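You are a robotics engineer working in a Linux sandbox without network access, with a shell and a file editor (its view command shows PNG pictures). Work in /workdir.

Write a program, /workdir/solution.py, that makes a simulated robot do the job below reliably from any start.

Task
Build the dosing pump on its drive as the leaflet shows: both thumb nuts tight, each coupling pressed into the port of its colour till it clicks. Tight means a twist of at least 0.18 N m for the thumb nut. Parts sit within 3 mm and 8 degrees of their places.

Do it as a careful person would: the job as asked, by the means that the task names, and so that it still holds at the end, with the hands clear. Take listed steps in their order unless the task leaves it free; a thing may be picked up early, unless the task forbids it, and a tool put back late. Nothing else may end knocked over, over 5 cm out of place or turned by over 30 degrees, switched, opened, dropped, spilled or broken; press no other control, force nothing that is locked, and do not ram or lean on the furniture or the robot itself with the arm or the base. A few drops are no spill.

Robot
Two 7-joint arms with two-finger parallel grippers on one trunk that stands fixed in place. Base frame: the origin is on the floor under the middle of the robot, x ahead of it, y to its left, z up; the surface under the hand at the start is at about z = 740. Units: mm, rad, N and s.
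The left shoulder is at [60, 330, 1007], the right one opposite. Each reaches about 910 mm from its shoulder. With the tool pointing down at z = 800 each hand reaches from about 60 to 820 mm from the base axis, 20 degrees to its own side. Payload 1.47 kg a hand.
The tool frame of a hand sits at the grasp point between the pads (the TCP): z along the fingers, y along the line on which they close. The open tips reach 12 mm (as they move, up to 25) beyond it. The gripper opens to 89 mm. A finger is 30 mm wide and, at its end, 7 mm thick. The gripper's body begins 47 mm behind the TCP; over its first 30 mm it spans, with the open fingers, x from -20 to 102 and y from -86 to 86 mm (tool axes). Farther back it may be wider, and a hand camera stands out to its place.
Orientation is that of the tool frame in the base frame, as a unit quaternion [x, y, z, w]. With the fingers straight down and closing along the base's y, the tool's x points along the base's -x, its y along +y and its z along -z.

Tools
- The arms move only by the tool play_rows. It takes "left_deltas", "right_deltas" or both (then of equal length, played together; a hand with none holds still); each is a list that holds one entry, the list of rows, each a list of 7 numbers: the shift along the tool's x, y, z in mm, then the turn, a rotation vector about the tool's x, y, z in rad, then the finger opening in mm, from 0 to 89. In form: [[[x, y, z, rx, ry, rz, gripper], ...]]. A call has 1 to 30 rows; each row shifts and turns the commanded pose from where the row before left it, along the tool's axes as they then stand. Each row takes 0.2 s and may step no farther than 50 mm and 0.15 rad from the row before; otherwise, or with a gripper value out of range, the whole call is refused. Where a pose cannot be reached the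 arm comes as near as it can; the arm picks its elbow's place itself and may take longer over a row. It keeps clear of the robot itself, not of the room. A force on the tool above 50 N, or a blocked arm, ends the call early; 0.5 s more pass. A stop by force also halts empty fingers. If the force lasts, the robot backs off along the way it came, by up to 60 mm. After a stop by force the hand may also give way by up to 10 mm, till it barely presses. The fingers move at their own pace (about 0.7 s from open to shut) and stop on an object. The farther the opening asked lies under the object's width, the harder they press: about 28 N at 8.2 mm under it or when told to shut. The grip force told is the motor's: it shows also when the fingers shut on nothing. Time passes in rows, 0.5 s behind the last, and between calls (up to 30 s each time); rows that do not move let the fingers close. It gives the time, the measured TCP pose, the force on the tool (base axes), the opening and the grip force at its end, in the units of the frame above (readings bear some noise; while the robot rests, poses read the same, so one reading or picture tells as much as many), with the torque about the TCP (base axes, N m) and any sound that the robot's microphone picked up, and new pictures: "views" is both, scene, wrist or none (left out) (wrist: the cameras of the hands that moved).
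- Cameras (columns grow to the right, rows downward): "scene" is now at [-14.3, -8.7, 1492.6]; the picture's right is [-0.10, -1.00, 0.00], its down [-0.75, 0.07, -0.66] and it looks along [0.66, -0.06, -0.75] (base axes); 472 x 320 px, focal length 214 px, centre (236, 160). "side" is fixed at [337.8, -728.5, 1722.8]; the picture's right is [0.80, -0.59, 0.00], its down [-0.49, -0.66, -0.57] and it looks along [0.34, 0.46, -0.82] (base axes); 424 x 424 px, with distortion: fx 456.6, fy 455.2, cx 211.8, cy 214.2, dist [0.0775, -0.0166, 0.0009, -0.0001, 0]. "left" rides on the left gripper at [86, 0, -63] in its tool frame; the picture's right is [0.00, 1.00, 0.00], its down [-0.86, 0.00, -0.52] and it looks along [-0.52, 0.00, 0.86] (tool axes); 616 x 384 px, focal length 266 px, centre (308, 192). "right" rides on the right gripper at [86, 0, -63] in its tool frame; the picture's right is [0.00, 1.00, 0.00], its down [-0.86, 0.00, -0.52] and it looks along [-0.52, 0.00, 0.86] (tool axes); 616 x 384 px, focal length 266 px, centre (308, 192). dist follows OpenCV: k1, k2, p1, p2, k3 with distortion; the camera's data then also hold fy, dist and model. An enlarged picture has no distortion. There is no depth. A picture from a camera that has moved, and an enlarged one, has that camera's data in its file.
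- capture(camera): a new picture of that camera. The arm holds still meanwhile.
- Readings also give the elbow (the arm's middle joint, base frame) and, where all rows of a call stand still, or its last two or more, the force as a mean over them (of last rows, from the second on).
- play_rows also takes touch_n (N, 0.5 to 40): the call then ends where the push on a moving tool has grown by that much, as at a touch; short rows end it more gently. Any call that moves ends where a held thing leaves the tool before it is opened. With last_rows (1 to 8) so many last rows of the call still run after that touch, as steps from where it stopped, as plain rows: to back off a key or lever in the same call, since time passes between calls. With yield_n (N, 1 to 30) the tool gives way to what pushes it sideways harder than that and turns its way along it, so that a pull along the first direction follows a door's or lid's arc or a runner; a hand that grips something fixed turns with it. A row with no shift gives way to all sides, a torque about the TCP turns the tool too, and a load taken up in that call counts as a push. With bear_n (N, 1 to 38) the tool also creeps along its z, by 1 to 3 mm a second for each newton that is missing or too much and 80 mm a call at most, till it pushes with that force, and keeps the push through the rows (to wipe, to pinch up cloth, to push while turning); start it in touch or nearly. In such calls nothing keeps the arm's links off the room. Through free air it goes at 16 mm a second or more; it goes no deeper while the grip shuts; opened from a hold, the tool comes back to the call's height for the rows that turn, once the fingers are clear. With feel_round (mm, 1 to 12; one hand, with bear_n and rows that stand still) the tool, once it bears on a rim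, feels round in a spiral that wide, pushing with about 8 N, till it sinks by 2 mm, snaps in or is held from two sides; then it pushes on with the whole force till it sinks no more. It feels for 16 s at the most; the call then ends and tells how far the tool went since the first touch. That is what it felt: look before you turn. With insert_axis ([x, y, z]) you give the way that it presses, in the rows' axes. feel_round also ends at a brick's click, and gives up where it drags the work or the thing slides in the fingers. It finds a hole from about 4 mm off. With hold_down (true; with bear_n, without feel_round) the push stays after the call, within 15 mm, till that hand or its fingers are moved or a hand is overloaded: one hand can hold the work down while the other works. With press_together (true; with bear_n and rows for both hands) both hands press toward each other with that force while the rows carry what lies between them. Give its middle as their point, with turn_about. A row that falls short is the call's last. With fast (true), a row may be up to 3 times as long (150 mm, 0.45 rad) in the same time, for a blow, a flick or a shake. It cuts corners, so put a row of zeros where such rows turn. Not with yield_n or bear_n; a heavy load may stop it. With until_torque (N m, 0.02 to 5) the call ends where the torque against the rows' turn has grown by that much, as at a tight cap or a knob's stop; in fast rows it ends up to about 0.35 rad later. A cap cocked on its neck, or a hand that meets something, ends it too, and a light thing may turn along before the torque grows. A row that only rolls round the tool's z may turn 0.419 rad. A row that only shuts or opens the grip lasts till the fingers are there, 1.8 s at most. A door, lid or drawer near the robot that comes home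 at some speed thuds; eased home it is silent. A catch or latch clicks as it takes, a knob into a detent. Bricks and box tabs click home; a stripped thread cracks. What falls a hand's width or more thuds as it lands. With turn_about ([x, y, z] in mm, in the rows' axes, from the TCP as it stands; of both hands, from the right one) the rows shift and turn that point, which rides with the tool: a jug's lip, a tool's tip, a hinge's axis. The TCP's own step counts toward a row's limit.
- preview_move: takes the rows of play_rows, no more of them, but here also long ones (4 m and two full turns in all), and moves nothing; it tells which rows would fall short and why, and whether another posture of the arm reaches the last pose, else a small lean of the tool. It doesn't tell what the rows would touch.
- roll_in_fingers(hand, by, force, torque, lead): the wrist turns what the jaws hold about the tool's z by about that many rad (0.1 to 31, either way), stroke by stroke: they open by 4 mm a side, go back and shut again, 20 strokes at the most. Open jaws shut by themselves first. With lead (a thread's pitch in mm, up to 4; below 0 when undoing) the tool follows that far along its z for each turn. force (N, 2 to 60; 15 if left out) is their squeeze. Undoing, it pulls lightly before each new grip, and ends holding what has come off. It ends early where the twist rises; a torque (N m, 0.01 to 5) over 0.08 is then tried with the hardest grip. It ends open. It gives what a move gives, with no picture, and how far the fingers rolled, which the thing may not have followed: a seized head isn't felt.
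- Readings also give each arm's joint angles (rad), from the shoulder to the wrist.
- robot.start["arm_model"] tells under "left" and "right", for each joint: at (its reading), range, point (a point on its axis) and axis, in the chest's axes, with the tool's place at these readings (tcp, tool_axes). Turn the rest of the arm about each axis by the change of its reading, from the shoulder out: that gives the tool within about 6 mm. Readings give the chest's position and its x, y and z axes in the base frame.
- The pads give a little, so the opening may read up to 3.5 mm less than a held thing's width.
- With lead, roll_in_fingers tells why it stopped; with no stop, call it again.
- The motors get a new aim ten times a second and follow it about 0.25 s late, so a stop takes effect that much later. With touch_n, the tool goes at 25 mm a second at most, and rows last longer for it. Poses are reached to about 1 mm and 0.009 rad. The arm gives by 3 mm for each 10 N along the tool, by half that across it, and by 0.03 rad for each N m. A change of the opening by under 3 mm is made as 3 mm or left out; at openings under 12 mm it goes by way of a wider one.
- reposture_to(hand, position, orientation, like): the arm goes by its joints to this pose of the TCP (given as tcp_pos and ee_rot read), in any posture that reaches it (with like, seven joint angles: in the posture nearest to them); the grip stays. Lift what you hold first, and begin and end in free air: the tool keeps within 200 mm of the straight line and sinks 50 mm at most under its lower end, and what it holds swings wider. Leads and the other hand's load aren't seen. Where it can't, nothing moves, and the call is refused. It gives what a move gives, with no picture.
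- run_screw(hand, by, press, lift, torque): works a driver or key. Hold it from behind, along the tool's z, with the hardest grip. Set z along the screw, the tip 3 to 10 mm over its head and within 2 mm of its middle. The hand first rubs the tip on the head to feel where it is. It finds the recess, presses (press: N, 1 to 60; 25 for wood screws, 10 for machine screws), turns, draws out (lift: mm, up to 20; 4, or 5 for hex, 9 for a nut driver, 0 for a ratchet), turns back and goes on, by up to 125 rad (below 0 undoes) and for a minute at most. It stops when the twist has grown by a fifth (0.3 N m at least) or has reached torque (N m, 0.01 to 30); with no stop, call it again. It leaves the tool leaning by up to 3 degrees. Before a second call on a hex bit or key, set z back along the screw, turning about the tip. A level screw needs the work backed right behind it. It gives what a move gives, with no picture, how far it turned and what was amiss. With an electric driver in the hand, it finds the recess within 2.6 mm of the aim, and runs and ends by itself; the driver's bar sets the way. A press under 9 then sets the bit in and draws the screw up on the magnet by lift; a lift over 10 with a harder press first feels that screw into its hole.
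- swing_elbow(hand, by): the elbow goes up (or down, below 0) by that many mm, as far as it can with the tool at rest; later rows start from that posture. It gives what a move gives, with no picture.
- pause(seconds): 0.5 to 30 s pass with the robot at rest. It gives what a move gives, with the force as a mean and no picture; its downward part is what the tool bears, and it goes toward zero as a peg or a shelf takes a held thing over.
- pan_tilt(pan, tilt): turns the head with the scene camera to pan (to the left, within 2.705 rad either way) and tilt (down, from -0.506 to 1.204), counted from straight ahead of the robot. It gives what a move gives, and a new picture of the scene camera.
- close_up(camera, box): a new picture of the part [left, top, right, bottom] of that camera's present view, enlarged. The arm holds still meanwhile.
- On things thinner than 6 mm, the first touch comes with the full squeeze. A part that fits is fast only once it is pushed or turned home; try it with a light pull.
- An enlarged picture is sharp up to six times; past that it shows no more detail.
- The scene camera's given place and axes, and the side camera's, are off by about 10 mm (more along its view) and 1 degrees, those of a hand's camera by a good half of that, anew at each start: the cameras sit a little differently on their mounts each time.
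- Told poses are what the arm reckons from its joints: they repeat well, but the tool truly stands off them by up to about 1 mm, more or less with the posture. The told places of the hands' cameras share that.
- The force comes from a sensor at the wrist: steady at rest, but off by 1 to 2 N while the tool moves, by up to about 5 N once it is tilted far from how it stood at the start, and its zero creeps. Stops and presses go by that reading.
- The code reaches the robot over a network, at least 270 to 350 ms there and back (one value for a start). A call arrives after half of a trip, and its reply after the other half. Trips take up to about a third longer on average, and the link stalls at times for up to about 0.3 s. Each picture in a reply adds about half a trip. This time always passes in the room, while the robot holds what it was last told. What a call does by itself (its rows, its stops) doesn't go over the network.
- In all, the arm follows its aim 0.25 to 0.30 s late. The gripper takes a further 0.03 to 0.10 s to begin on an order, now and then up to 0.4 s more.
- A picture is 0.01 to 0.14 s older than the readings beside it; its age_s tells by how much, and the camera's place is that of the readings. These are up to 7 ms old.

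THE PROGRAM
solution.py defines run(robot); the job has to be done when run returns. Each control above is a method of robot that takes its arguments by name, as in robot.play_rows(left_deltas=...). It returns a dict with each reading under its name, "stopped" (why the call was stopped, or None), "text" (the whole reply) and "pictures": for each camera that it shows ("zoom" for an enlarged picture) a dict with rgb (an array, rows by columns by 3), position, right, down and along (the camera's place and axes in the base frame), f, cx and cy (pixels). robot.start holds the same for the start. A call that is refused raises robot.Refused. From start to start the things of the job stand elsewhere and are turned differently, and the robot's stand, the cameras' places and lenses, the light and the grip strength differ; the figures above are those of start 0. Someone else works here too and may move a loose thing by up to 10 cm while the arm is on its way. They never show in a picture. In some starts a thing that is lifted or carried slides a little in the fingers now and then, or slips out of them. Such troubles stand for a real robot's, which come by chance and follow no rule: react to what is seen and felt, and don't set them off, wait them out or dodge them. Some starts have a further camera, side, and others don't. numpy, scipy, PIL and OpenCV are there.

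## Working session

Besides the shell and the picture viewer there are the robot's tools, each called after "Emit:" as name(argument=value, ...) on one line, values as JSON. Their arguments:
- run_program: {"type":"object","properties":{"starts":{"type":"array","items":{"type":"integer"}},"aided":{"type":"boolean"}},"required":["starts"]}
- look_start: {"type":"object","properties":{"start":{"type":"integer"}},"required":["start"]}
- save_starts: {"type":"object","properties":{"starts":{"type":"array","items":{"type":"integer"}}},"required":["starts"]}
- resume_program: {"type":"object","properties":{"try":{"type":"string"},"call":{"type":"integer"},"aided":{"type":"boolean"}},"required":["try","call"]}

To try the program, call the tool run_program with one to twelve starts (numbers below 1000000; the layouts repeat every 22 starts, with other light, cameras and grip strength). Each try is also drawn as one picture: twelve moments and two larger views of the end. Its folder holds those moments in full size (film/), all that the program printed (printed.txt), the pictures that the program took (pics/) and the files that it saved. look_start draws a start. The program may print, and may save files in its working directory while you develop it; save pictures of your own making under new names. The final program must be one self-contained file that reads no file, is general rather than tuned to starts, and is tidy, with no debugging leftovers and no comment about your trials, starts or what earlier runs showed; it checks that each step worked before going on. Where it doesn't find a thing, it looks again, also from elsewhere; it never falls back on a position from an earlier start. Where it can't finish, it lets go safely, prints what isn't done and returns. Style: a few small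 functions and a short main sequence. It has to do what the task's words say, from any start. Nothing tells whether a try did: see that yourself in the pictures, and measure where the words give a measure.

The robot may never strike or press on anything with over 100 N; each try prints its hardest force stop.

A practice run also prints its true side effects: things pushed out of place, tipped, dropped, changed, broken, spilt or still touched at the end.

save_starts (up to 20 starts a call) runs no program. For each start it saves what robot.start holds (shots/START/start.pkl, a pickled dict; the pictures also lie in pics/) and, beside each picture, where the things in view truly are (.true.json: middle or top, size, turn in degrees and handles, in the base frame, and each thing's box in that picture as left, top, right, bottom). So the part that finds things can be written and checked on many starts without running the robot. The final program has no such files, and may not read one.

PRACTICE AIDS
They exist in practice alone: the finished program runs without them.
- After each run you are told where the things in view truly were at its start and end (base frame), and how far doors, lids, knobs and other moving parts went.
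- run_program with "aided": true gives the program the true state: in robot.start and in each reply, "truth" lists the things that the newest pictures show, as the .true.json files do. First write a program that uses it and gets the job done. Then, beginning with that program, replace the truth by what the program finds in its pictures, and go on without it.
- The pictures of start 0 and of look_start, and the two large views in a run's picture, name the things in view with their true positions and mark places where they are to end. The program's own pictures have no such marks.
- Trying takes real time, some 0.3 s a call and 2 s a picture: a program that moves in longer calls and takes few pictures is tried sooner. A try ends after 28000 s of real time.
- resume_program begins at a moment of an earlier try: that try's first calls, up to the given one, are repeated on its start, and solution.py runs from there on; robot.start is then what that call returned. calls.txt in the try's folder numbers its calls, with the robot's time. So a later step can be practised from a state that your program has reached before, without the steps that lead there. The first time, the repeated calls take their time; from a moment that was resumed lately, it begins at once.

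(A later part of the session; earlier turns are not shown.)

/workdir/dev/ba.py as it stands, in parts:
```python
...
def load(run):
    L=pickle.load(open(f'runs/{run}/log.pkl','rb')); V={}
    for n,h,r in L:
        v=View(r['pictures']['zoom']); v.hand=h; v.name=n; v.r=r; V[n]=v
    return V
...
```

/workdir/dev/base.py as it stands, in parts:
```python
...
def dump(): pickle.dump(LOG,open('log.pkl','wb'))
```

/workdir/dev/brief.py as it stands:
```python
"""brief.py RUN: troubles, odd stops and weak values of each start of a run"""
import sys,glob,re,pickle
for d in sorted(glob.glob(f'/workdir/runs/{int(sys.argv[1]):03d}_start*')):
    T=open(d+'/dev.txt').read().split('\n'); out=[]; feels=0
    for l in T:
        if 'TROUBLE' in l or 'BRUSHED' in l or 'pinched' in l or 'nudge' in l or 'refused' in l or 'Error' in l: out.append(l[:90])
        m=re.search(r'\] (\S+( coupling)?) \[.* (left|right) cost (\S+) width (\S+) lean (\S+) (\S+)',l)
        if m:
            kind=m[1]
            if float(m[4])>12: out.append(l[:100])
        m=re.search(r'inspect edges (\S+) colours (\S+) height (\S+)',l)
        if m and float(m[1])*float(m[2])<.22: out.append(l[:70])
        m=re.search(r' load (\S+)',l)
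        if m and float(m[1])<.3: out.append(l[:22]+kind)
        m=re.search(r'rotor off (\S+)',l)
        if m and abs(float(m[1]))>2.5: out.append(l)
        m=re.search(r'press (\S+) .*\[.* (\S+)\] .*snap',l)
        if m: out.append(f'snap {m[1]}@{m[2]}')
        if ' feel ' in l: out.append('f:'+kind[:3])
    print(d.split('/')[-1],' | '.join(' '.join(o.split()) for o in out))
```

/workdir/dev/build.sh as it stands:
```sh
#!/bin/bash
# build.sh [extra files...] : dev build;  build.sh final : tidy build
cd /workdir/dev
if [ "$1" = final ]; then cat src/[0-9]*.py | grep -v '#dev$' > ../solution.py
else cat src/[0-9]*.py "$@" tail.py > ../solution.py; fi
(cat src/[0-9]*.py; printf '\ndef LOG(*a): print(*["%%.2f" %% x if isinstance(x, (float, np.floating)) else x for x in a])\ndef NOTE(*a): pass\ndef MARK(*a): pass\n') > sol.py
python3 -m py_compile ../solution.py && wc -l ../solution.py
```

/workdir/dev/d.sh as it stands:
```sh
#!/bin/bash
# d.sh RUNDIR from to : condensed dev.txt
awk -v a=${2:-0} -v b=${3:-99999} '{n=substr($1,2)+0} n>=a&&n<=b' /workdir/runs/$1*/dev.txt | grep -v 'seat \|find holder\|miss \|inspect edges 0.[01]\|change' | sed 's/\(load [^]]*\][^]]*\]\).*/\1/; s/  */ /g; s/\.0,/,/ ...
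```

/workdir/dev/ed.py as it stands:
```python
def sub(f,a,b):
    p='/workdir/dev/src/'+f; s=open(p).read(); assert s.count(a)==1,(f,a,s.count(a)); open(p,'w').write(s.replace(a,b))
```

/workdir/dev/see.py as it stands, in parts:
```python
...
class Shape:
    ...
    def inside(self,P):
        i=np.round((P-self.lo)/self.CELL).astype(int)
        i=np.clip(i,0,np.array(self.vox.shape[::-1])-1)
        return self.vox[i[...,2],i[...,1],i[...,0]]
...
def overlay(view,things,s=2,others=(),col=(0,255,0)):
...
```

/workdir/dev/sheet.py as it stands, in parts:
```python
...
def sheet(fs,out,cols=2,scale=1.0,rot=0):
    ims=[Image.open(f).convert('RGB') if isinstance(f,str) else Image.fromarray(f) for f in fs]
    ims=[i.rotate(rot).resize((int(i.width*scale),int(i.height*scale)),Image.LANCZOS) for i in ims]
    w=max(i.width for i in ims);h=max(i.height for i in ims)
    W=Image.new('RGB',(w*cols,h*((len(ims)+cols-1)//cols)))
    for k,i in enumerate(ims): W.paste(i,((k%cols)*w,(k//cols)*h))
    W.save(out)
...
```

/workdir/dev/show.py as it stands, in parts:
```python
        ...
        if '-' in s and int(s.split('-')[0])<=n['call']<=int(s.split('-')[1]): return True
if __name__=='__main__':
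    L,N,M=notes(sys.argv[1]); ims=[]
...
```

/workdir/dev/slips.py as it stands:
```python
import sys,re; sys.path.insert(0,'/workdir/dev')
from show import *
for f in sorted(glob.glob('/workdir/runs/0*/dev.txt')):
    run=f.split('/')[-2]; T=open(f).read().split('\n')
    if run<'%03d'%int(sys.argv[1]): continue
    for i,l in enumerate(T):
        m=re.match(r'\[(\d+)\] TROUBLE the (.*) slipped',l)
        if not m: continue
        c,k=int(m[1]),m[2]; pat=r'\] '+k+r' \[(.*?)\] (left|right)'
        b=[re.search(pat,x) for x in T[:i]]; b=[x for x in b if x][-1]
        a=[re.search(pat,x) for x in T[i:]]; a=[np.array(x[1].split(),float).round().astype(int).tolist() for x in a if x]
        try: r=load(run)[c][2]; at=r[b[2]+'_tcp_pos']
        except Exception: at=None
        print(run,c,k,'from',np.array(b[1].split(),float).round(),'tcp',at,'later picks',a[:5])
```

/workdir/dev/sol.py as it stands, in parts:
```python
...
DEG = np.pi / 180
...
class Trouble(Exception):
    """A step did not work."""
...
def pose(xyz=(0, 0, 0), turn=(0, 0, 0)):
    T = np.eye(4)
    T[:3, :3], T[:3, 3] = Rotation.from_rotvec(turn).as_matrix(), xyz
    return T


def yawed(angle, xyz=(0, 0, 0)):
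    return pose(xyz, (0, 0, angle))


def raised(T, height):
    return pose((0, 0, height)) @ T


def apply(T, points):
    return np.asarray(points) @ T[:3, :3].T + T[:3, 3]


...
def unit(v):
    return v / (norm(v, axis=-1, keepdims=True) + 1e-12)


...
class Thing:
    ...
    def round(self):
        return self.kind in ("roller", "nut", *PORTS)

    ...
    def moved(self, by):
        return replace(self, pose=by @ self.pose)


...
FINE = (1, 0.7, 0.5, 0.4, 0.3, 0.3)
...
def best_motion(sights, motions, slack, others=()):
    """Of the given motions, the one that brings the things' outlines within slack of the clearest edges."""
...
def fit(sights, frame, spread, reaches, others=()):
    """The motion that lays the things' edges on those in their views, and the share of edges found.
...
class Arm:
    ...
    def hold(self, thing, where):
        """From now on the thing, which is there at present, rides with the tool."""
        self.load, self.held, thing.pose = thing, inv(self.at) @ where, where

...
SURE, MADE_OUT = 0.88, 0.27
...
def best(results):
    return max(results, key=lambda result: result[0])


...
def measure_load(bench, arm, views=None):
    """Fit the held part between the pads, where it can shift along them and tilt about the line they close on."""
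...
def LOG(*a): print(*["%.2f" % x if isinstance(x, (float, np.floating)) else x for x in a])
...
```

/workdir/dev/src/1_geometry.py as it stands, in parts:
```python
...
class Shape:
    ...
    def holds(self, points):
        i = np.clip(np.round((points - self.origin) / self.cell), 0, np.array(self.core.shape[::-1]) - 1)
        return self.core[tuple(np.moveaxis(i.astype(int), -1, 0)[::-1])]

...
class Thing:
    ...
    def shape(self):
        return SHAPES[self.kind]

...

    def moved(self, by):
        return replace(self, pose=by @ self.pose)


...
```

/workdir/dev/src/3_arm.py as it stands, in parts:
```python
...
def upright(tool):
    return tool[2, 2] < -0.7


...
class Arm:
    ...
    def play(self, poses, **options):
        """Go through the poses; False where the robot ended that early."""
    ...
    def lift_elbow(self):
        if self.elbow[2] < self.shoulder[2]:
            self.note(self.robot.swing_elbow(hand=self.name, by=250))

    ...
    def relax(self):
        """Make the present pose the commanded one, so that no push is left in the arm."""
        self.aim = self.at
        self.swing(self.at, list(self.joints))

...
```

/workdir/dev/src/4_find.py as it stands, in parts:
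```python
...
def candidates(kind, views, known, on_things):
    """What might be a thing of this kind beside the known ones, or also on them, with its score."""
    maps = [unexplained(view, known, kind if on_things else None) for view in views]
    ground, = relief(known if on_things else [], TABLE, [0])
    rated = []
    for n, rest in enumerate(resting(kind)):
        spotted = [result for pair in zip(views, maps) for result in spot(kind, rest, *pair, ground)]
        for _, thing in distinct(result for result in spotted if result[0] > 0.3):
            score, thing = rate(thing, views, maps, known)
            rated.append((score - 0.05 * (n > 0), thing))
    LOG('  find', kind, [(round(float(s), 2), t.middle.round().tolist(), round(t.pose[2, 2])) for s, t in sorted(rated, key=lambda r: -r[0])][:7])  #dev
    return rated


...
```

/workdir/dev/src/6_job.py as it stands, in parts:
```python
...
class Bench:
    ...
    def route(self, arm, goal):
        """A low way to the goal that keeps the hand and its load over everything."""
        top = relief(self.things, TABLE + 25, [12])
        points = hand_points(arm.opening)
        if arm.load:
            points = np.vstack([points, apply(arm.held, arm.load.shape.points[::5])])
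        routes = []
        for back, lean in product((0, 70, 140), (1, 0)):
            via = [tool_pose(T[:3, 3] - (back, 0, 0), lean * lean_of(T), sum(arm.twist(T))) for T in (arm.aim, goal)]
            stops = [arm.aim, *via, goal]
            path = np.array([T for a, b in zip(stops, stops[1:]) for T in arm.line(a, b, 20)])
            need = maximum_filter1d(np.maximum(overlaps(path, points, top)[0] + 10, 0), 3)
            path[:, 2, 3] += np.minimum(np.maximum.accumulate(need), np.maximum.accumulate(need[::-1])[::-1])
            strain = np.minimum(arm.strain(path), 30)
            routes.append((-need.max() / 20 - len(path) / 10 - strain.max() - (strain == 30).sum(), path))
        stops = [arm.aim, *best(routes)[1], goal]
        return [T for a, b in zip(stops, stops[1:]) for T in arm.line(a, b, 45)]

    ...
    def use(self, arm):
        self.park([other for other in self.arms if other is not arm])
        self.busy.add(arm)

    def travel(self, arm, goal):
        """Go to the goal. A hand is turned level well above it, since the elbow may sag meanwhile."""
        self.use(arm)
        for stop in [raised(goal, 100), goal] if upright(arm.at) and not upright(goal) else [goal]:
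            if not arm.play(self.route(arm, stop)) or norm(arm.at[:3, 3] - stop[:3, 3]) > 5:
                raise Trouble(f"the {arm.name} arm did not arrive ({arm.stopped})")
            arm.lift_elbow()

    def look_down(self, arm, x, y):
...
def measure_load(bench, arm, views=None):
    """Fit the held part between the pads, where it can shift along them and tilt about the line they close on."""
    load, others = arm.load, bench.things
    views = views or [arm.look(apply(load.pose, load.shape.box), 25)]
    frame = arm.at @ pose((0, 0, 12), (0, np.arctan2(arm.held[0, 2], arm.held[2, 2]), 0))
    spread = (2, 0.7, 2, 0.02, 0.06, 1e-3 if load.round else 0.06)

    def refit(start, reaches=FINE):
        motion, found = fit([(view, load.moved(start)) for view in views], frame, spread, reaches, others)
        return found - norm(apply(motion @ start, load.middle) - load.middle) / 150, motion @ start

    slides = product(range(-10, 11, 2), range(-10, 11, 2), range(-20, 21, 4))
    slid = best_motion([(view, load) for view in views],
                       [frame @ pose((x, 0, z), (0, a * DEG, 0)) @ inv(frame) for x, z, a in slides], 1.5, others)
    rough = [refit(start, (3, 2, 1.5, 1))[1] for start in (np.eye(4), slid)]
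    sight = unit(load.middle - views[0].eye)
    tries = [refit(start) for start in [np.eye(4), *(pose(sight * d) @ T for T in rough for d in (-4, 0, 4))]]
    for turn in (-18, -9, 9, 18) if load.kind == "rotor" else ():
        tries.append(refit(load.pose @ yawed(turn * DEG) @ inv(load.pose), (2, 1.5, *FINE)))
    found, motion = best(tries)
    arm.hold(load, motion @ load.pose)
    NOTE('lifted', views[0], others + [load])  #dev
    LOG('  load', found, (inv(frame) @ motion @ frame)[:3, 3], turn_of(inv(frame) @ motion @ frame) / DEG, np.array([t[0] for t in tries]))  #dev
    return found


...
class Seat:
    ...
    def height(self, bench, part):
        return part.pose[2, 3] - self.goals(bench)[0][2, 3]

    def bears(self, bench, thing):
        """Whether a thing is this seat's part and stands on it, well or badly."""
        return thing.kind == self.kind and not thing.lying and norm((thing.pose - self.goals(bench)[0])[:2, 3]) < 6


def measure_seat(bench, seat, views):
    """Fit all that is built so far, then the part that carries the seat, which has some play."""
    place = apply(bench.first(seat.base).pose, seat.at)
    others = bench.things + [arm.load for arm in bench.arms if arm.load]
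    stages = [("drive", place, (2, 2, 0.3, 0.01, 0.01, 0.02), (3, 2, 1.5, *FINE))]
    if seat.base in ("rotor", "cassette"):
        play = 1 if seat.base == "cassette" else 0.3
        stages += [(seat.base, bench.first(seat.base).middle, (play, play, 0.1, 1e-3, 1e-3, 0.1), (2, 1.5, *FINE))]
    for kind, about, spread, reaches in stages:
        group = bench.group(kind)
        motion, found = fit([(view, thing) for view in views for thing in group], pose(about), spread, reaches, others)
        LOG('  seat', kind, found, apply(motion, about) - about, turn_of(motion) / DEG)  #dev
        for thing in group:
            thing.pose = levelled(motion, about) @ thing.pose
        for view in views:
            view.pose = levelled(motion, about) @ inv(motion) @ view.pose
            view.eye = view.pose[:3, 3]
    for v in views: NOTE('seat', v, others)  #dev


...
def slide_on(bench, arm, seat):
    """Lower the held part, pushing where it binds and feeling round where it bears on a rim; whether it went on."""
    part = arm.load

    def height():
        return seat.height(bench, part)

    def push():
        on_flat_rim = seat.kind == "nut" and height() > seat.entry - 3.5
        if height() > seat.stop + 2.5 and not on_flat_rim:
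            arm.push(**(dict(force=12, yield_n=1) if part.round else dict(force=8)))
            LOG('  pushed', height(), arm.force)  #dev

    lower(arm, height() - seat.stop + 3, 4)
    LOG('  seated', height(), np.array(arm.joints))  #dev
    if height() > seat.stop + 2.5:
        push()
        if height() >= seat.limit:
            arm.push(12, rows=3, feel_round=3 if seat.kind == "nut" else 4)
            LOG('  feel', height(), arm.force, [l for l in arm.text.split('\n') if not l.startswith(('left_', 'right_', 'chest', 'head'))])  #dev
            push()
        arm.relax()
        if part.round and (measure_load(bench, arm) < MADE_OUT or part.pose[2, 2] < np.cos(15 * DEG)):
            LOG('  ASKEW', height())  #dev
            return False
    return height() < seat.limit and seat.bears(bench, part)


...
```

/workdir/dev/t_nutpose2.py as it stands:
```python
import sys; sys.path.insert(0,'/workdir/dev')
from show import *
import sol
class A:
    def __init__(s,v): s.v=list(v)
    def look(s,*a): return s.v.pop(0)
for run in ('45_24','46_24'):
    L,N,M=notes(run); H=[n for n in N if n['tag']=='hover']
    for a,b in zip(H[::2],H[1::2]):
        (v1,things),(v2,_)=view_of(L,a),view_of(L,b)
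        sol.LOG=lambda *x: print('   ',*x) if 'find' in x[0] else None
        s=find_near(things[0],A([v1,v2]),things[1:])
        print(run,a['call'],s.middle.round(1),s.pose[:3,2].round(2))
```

```bash
cd /workdir; cat > /tmp/t.py <<'E'
import sys; sys.path.insert(0,'/workdir/dev')
from show import *
np.set_printoptions(precision=1,suppress=True,linewidth=170)
C=pickle.load(open('/tmp/carries.pkl','rb'))
print({k:np.percentile([l['found'] for c in C if c['kind']==k for l in c['looks']],[0,10,50]).round(2).tolist() for k in {c['kind'] for c in C}})
c=[c for c in C if c['run']=='052_start35' and c['kind']=='plate'][0]; ims=[]
for l in c['looks']:
    t=l['things'][-1]; sight=unit(t.middle-l['views'][0].eye); frame=l['tool']@pose((0,0,12),(0,np.pi,0)); R=[]
    for d in range(-4,13,2):
        s=t.moved(pose(sight*d)); m,f=fit([(v,s) for v in l['views']],frame,(2,.7,2,.02,.06,.06),FINE,l['things'][:-1]); s=s.moved(m); R.append((f,s))
        print(d,round(f,2),apply(inv(l['tool']),s.middle)-l['true'])
    ims+=[overlay(l['views'][0],[x],2,gamma=.75)[80:600,330:900] for x in (t,best(R)[1])]
sheet(ims,'/tmp/s.png',4,.7)
E
OMP_NUM_THREADS=1 python3 /tmp/t.py
```

```text
{'housing': [0.12, 0.53, 0.59], 'nut': [0.37, 0.45, 0.52], 'outlet coupling': [0.42, 0.44, 0.5], 'roller': [0.36, 0.43, 0.55], 'cover': [0.36, 0.38, 0.46], 'inlet coupling': [0.42, 0.42, 0.51], 'plate': [0.21, 0.37, 0.5], 'rotor': [0.37, 0.41, 0.48], 'cassette': [0.5, 0.59, 0.64]}
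-4 0.18 [ 2.8  0.3 -5.6]
-2 0.22 [ 0.8  0.3 -3.4]
0 0.23 [ 0.6  0.3 -3.5]
2 0.23 [ 0.1  0.3 -3.2]
4 0.19 [-0.6  0.3 -2.3]
6 0.15 [-1.5  0.3 -1.1]
8 0.06 [-4.7  0.3  1.9]
10 0.08 [-7.2  0.5  4.6]
12 0.13 [-8.4  0.6  6.1]
-4 0.23 [ 4.9  0.5 -6.2]
-2 0.3 [ 2.7  0.5 -4.3]
0 0.31 [ 2.6  0.5 -4.2]
2 0.28 [ 2.2  0.5 -3.5]
4 0.25 [ 0.2  0.5 -2.2]
6 0.24 [-0.   0.5 -1.9]
8 0.21 [-0.6  0.5 -0.9]
10 0.08 [-3.9  0.5  2.7]
12 0.11 [-6.5  0.6  5.4]
```

View /tmp/s.png

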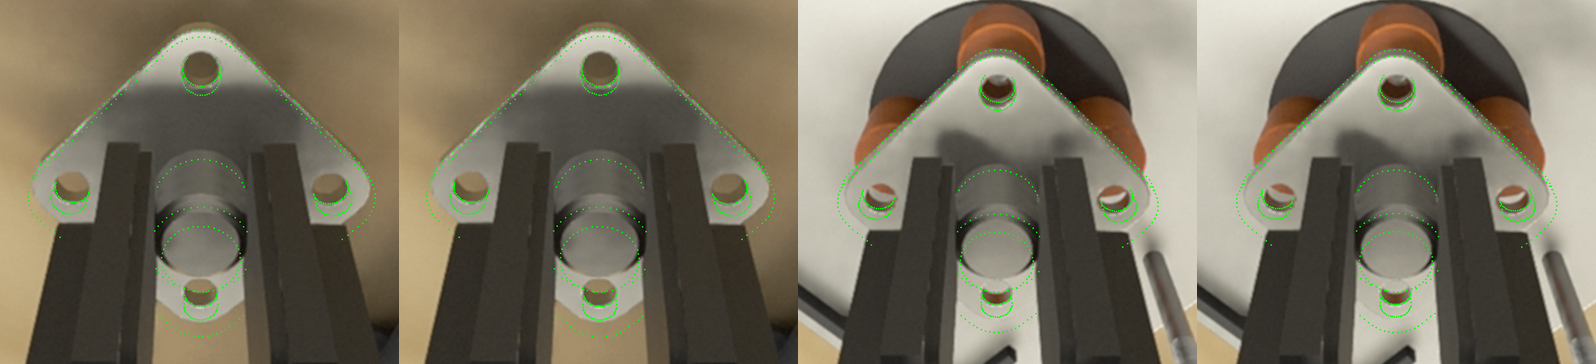

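```bash
cd /workdir; python3 - <<'E'
import sys; sys.path.insert(0,'/workdir/dev')
from show import *
C=pickle.load(open('/tmp/carries.pkl','rb')); rng=np.random.default_rng(0); S=[]
for k in sorted({c['kind'] for c in C}):
    P=[(c['run'],c['kind'],c['looks'][-1]) for c in C if c['kind']==k and len(c['looks'])>1 and c['looks'][-1]['found']>.36]
    S+=[P[i] for i in rng.permutation(len(P))[:2 if 'coupl' in k else 4]]
pickle.dump(S,open('/tmp/loads.pkl','wb'))
pickle.dump([c for c in C if (c['run'],c['kind']) in (('052_start35','plate'),('051_start28','housing'))],open('/tmp/hard.pkl','wb'))
E
cat > dev/t_load.py <<'E'
import sys,time; sys.path.insert(0,'/workdir/dev')
from show import *
import sol
from types import SimpleNamespace as NS
from multiprocessing import Pool
sol.LOG=lambda *a:None
np.set_printoptions(precision=1,suppress=True,linewidth=170)
def meas(l,P):
    a=Arm.__new__(Arm); a.at=l['tool']; t=replace(l['things'][-1]); a.hold(t,P)
    return measure_load(NS(things=l['things'][:-1]),a,l['views']),t
S=pickle.load(open('/tmp/loads.pkl','rb'))
def one(i):
    run,kind,l=S[i]; t=l['things'][-1]; o=''
    for z,a in ((0,0),(2,0),(3.5,4),(6,-8),(9,0),(13,10)):
        F=l['tool']@pose((0,0,12)); f,s=meas(l,pose((0,0,z))@F@pose(turn=(0,a*DEG,0))@inv(F)@t.pose)
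        e=norm((s.pose-t.pose)[:3,3]); o+='.' if e<1.5 else 'o' if e<2.5 else ('X' if f>MADE_OUT else 'x')
    return kind,o
if __name__=='__main__':
    t0=time.time(); R=Pool(2).map(one,range(len(S)),1)
    for k in sorted({k for k,_ in R}): print(k,[o for kk,o in R if kk==k])
    print({ch:sum(o.count(ch) for _,o in R) for ch in '.oxX'},'s/meas',round((time.time()-t0)*2/len(S)/6,2))
    for c in pickle.load(open('/tmp/hard.pkl','rb')):
        for l in c['looks']:
            f,s=meas(l,l['tool']@c['held']); print(c['kind'],round(f,2),apply(inv(l['tool']),s.middle)-l['true'],end=' | ')
E
OMP_NUM_THREADS=1 python3 dev/t_load.py
```

```text
cassette ['......', '......', '......', '.....o']
cover ['......', '......', '.....x', '......']
housing ['......', '......', '......', '......']
inlet coupling ['......', '......']
nut ['......', '...x..', '...xxx', '....x.']
outlet coupling ['......', '......']
plate ['..oxxx', '..xxxx', '..xxxx', '...Xx.']
roller ['......', '......', '...xxx', '......']
rotor ['......', '......', '....ox', '......']
{'.': 166, 'o': 3, 'x': 22, 'X': 1} s/meas 0.92
housing 0.11 [-1.1  1.5 -2.4] | housing 0.56 [-1.3 -0.   1.6] | plate 0.27 [-1.1  0.4 -1.1] | plate 0.33 [ 0.9  0.6 -1. ] | 
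```

```bash
cd /workdir/dev; PYTHONPATH=. python3 - <<'E'
from ed import sub
sub('6_job.py','''    slides = product(range(-10, 11, 2), range(-10, 11, 2), range(-20, 21, 4))
    slid = best_motion([(view, load) for view in views],
                       [frame @ pose((x, 0, z), (0, a * DEG, 0)) @ inv(frame) for x, z, a in slides], 1.5, others)
    rough = [refit(start, (3, 2, 1.5, 1))[1] for start in (np.eye(4), slid)]
    sight = unit(load.middle - views[0].eye)
    tries = [refit(start) for start in [np.eye(4), *(pose(sight * d) @ T for T in rough for d in (-4, 0, 4))]]
    for turn in (-18, -9, 9, 18) if load.kind == "rotor" else ():
        tries.append(refit(load.pose @ yawed(turn * DEG) @ inv(load.pose), (2, 1.5, *FINE)))
    found, motion = best(tries)
''','''    slides = product(range(-10, 11, 2), range(-16, 11, 2), range(-20, 21, 4))
    starts = [best_motion([(view, load) for view in views],
                          [frame @ pose((x, 0, z), (0, a * DEG, 0)) @ inv(frame) for x, z, a in slides], 1.5, others)]
    starts += [pose((0, 0, -sunk)) for sunk in np.arange(0, 14, 2.5)]
    if load.kind == "rotor":
        starts += [load.pose @ yawed(a * DEG) @ inv(load.pose) for a in (-18, -9, 9, 18)]
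    tries = [refit(np.eye(4)), *(refit(start, (3, 2, 1.5, *FINE)) for start in starts)]
    sight, likely = unit(load.middle - views[0].eye), best(tries)[1]
    tries += [refit(pose(sight * d) @ likely) for d in (-4, 0, 4)]
    found, motion = best(tries)
''')
E
./build.sh; cd ..; OMP_NUM_THREADS=1 python3 dev/t_load.py
```

```text
1545 ../solution.py
cassette ['......', '......', '......', '......']
cover ['......', '......', '......', '......']
housing ['......', '......', '......', '......']
inlet coupling ['......', '......']
nut ['......', '......', '......', '......']
outlet coupling ['......', '......']
plate ['......', '......', '...x..', '......']
roller ['......', '......', '......', '......']
rotor ['.....x', '......', '......', '......']
{'.': 190, 'o': 0, 'x': 2, 'X': 0} s/meas 1.41
housing 0.11 [-1.3  1.5 -2.3] | housing 0.56 [-1.3 -0.   1.6] | plate 0.42 [-0.4  0.3  0.3] | plate 0.48 [-0.2  0.6  0.9] | 
```

```bash
cd /workdir/dev; PYTHONPATH=. python3 - <<'E'
from ed import sub
sub('6_job.py','''        """Go to the goal. A hand is turned level well above it, since the elbow may sag meanwhile."""
        self.use(arm)
        for stop in [raised(goal, 100), goal] if upright(arm.at) and not upright(goal) else [goal]:
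            if not arm.play(self.route(arm, stop)) or norm(arm.at[:3, 3] - stop[:3, 3]) > 5:
                raise Trouble(f"the {arm.name} arm did not arrive ({arm.stopped})")
            arm.lift_elbow()
''','''        """Go to the goal; in short stages for a level hand, under which the elbow may sag toward the table."""
        self.use(arm)
        route = self.route(arm, goal)
        stage = len(route) if upright(goal) else 3
        for i in range(0, len(route), stage):
            if not arm.play(route[i:i + stage]):
                raise Trouble(f"the {arm.name} arm was stopped on its way")
            arm.lift_elbow()
        if norm(arm.at[:3, 3] - goal[:3, 3]) > 10:
            raise Trouble(f"the {arm.name} arm did not arrive")
''')
sub('3_arm.py','self.elbow[2] < self.shoulder[2]:','self.elbow[2] < self.shoulder[2] + 50:')
sub('6_job.py','''            need = maximum_filter1d(''','''            if arm.load:
                path[:, 2, 3] = path[:, 2, 3].min()
            need = maximum_filter1d(''')
sub('6_job.py','"""A low way to the goal that keeps the hand and its load over everything."""','"""A way to the goal that keeps the hand over everything, and its load no higher than it must be."""')
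sub('6_job.py','''        arm.relax()
        if part.round and (measure_load(bench, arm) < MADE_OUT or part.pose[2, 2] < np.cos(15 * DEG)):
            LOG('  ASKEW', height())  #dev
            return False
    return height() < seat.limit and seat.bears(bench, part)
''','''        sunk = height() < seat.limit
        arm.relax()
        if not sunk or part.round and (measure_load(bench, arm) < MADE_OUT or part.pose[2, 2] < np.cos(15 * DEG)):
            LOG('  NOT ON', height())  #dev
            return False
    return height() < seat.limit + 2.5 and seat.bears(bench, part)
''')
E
./build.sh; cd ..; OMP_NUM_THREADS=1 python3 dev/show.py 52_39 758,759,300,301 2 1;  W=200 dev/d.sh 052_start38 360 375 | grep  'press\|eased' | sed 's/"[a-z]* joints.*\]"//'; OMP_NUM_THREADS=1 python3 dev/calls.py 52_44 232 238 | cut -c1-160
```

```text
1552 ../solution.py
3
[365] press 5.9 [ 551.5 -140.3 882.1] [-0.7 -0.7 11.6] ['t: 1166.1', ]
[366] press 5.1 [ 551.3 -140. 881.3] [-1.4 0.4 18.3] ['t: 1169.3', ]
[367] press 4.0 [ 551.3 -140.5 880.2] [-0.4 -0.2 25.6] ['t: 1172.6', ]
[368] press 0.3 [ 551.2 -139.7 876.5] [-0.7 -0.1 2.1] ['t: 1174.2', , 'heard: snap', 'stops so far: 1, the hardest at 50 N', 'stopped i
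[369] eased [ 551.6 -139.7 876.7] [-0.6 -0.8 1.3]
232 play_rows right 12 open 34.7 {'touch_n': 3} 714.4 [549.3, -81.0, 771.1] w 35.2 g 0.0 F [0.1, 0.5, 0.8]  []
233 play_rows right 3 open 16.7 {} 716.1 [549.0, -81.0, 771.4] w 17.2 g 0.0 F [-0.2, 1.2, 0.6]  []
234 capture right
235 play_rows right 3 open 23.2 {} 718.3 [548.8, -81.7, 771.2] w 22.8 g 0.0 F [-2.5, 0.5, 1.0]  []
236 play_rows right 12 open 23.2 {'touch_n': 4} 719.7 [549.9, -80.6, 773.8] w 23.6 g 1.1 F [1.5, 1.7, 0.9]  ["stopped in row 3 (right hand): the force on the to
237 play_rows right 11 open 23.2 {'touch_n': 6} 722.7 [548.9, -81.6, 815.7] w 23.1 g 0.0 F [0.5, 0.4, 0.4]  []
238 play_rows right 6 open 23.2 {} 724.8 [547.9, -81.1, 865.1] w 23.1 g 0.1 F [0.4, 0.0, 0.4]  []
```

View /tmp/s.png

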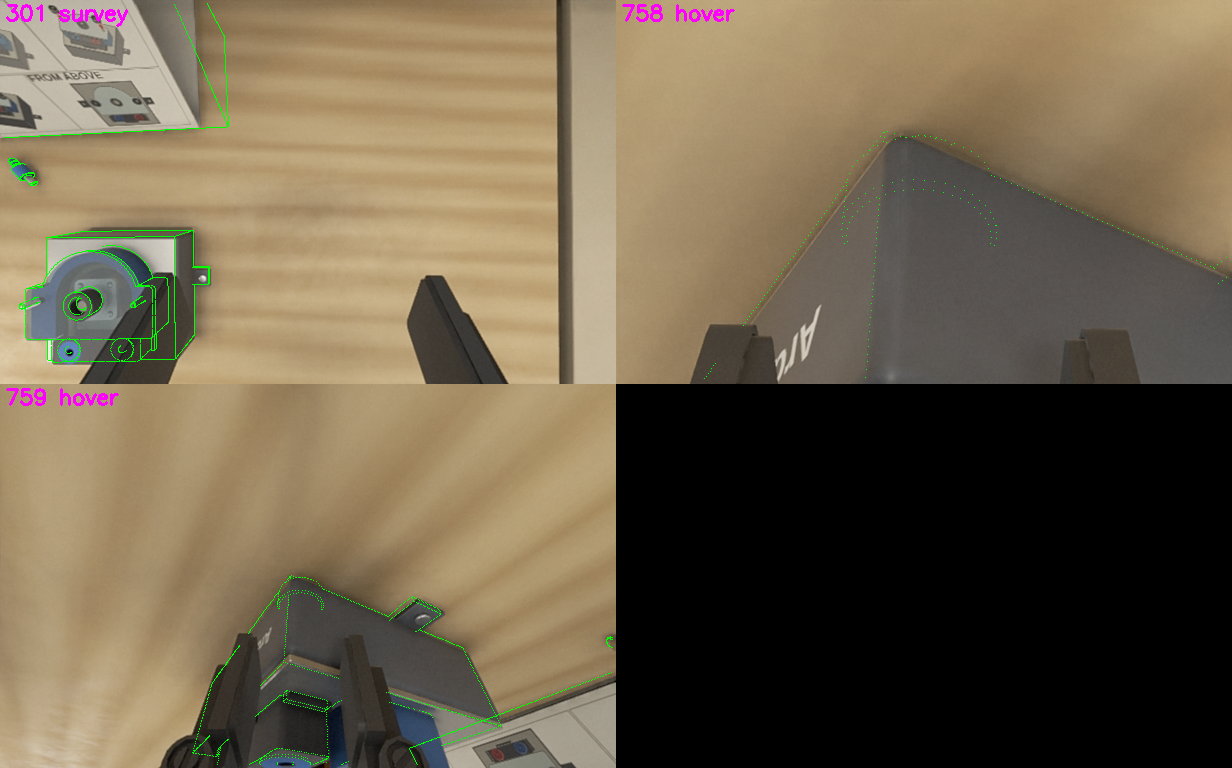

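```bash
cd /workdir/dev; PYTHONPATH=. python3 - <<'E'
from ed import sub
sub('4_find.py','''            rated.append((score - 0.05 * (n > 0), thing))
''','''            rated.append((score - 0.05 * (n > 0) - any(thing.inside(other) for other in known), thing))
''')
sub('1_geometry.py','''    def moved(self, by):''','''    def inside(self, other):
        return other.shape.holds(apply(inv(other.pose) @ self.pose, self.shape.skin)).mean() > 0.4

    def moved(self, by):''')
E
./build.sh; rm -f /tmp/carries.pkl; OMP_NUM_THREADS=1 python3 t_nutpose2.py 2>&1 | tail -2 | cut -c1-150
```

```text
1555 ../solution.py
      find nut [(1.51, [438.0, -8.0, 752.0], 0), (1.3, [436.0, -5.0, 748.0], 1), (1.27, [435.0, -7.0, 751.0], 1), (1.22, [434.0, -2.0, 749.0], -1)]
46_24 174 [437.3  -7.1 751.6] [-0.54  0.84 -0.  ]
```

Emit:
run_program(starts=[39], aided=true)

```text
start 39: the program ran to its end; ended at 1227 s after 390 calls; force stops 0; side effects: none; picture: runs/053_start39/film.png
truly, at the start (base frame, mm): pump rotor middle [652.0, 37.0, 753.0], turned -124.0 degrees; pump roller middle [698.0, -92.0, 748.0], turned 145.0 degrees; pump roller middle [677.0, 275.0, 748.0], turned -153.0 degrees; pump roller middle [775.0, 249.0, 748.0], turned -95.0 degrees; pump roller middle [502.0, -55.0, 748.0], turned 127.0 degrees; rotor plate middle [546.0, 228.0, 750.0], turned -148.0 degrees; pump housing middle [474.0, -320.0, 753.0], turned 3.0 degrees; tube cassette middle [753.0, -488.0, 752.0], turned -178.0 degrees; pump cover middle [721.0, -308.0, 750.0], turned 118.0 degrees; thumb nut middle [579.0, 115.0, 749.0], turned 62.0 degrees; thumb nut middle [610.0, 219.0, 749.0], turned -99.0 degrees; inlet coupling middle [760.0, 48.0, 748.0], turned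 43.0 degrees; outlet coupling middle [728.0, 336.0, 748.0], turned 133.0 degrees
truly, at the end (base frame, mm): pump rotor middle [610.0, -110.0, 808.0], turned -90.0 degrees; pump roller middle [626.0, -94.0, 807.0], turned 167.0 degrees; pump roller middle [594.0, -94.0, 807.0], turned -168.0 degrees; pump roller middle [594.0, -126.0, 807.0], turned 162.0 degrees; pump roller middle [626.0, -126.0, 807.0], turned -114.0 degrees; rotor plate middle [610.0, -110.0, 826.0], turned -92.0 degrees; pump housing middle [616.0, -109.0, 808.0], turned -90.0 degrees; tube cassette middle [596.0, -110.0, 807.0], turned -89.0 degrees; pump cover middle [616.0, -110.0, 832.0], turned -90.0 degrees; thumb nut middle [610.0, -52.0, 835.0], turned 46.0 degrees; thumb nut middle [610.0, -168.0, 835.0], turned 178.0 degrees; inlet coupling middle [552.0, -81.0, 828.0], turned 153.0 degrees; outlet coupling middle [553.0, -140.0, 828.0], turned -150.0 degrees; coupling holder middle [720.0, 170.0, 751.0], turned -90.0 degrees
roller, try 1: the roller slipped out of the fingers
calls 391 cpu 139
```

```bash
cd /workdir; python3 dev/brief.py 53 | cut -c1-900; OMP_NUM_THREADS=1 python3 dev/slips.py 53
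```

```text
053_start39 [95] TROUBLE the roller slipped out of the fingers | [105] inspect edges 0.07 colours 0.00 height 6.37 | f:pla | [157] rotor off -7.24 | f:hou | snap -0.02@25.4 | f:out | f:out | snap 0.66@876.6
053_start39 95 roller from [772. 248. 746.] tcp [601.6, 34.2, 804.8] later picks [[598, 99, 748], [500, -55, 748]]
```

```bash
cd /workdir; dev/build.sh final; awk 'length>120{print FILENAME":"FNR": "length}' solution.py; python3 -m pyflakes solution.py 2>&1 | head; grep -n 'LOG\|NOTE\|MARK\|SKIP\|#dev' solution.py; python3 - <<'E'
import ast,re,collections
s=open('/workdir/solution.py').read(); t=ast.parse(s)
names=[n.name for n in ast.walk(t) if isinstance(n,(ast.FunctionDef,ast.ClassDef))]+[n.id for n in ast.walk(t) if isinstance(n,ast.Name) and isinstance(n.ctx,ast.Store)]+[n.attr for n in ast.walk(t) if isinstance(n,ast.Attribute) and isinstance(n.ctx,ast.Store)]+[a.asname or a.name for n in ast.walk(t) if isinstance(n,(ast.Import,ast.ImportFrom)) for a in n.names]
used={n.id for n in ast.walk(t) if isinstance(n,ast.Name) and isinstance(n.ctx,ast.Load)}|{n.attr for n in ast.walk(t) if isinstance(n,ast.Attribute) and isinstance(n.ctx,ast.Load)}
print('unused',set(names)-used)
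for f in ast.walk(t):
    if isinstance(f,ast.FunctionDef):
        st={n.id for n in ast.walk(f) if isinstance(n,ast.Name) and isinstance(n.ctx,ast.Store)}|{a.arg for a in f.args.args}; ld={n.id for n in ast.walk(f) if isinstance(n,ast.Name) and isinstance(n.ctx,ast.Load)}
        if st-ld-{'_','self'}: print(f.name,st-ld-{'_','self'})
        if f.end_lineno-f.lineno>22: print('long',f.name,f.end_lineno-f.lineno)
E
dev/build.sh
```

```text
1461 ../solution.py
python3.13: No module named pyflakes
unused {'_', 'run', '__init__'}
measure_seat {'found'}
1555 ../solution.py
```

```bash
cd /workdir/dev; PYTHONPATH=. python3 - <<'E'
from ed import sub
sub('6_job.py','motion, found = fit([(view, thing) for view in views for thing in group]','motion, _ = fit([(view, thing) for view in views for thing in group]')
sub('6_job.py',"LOG('  seat', kind, found,","LOG('  seat', kind, _,")
E
./build.sh
```

```text
1555 ../solution.py
```

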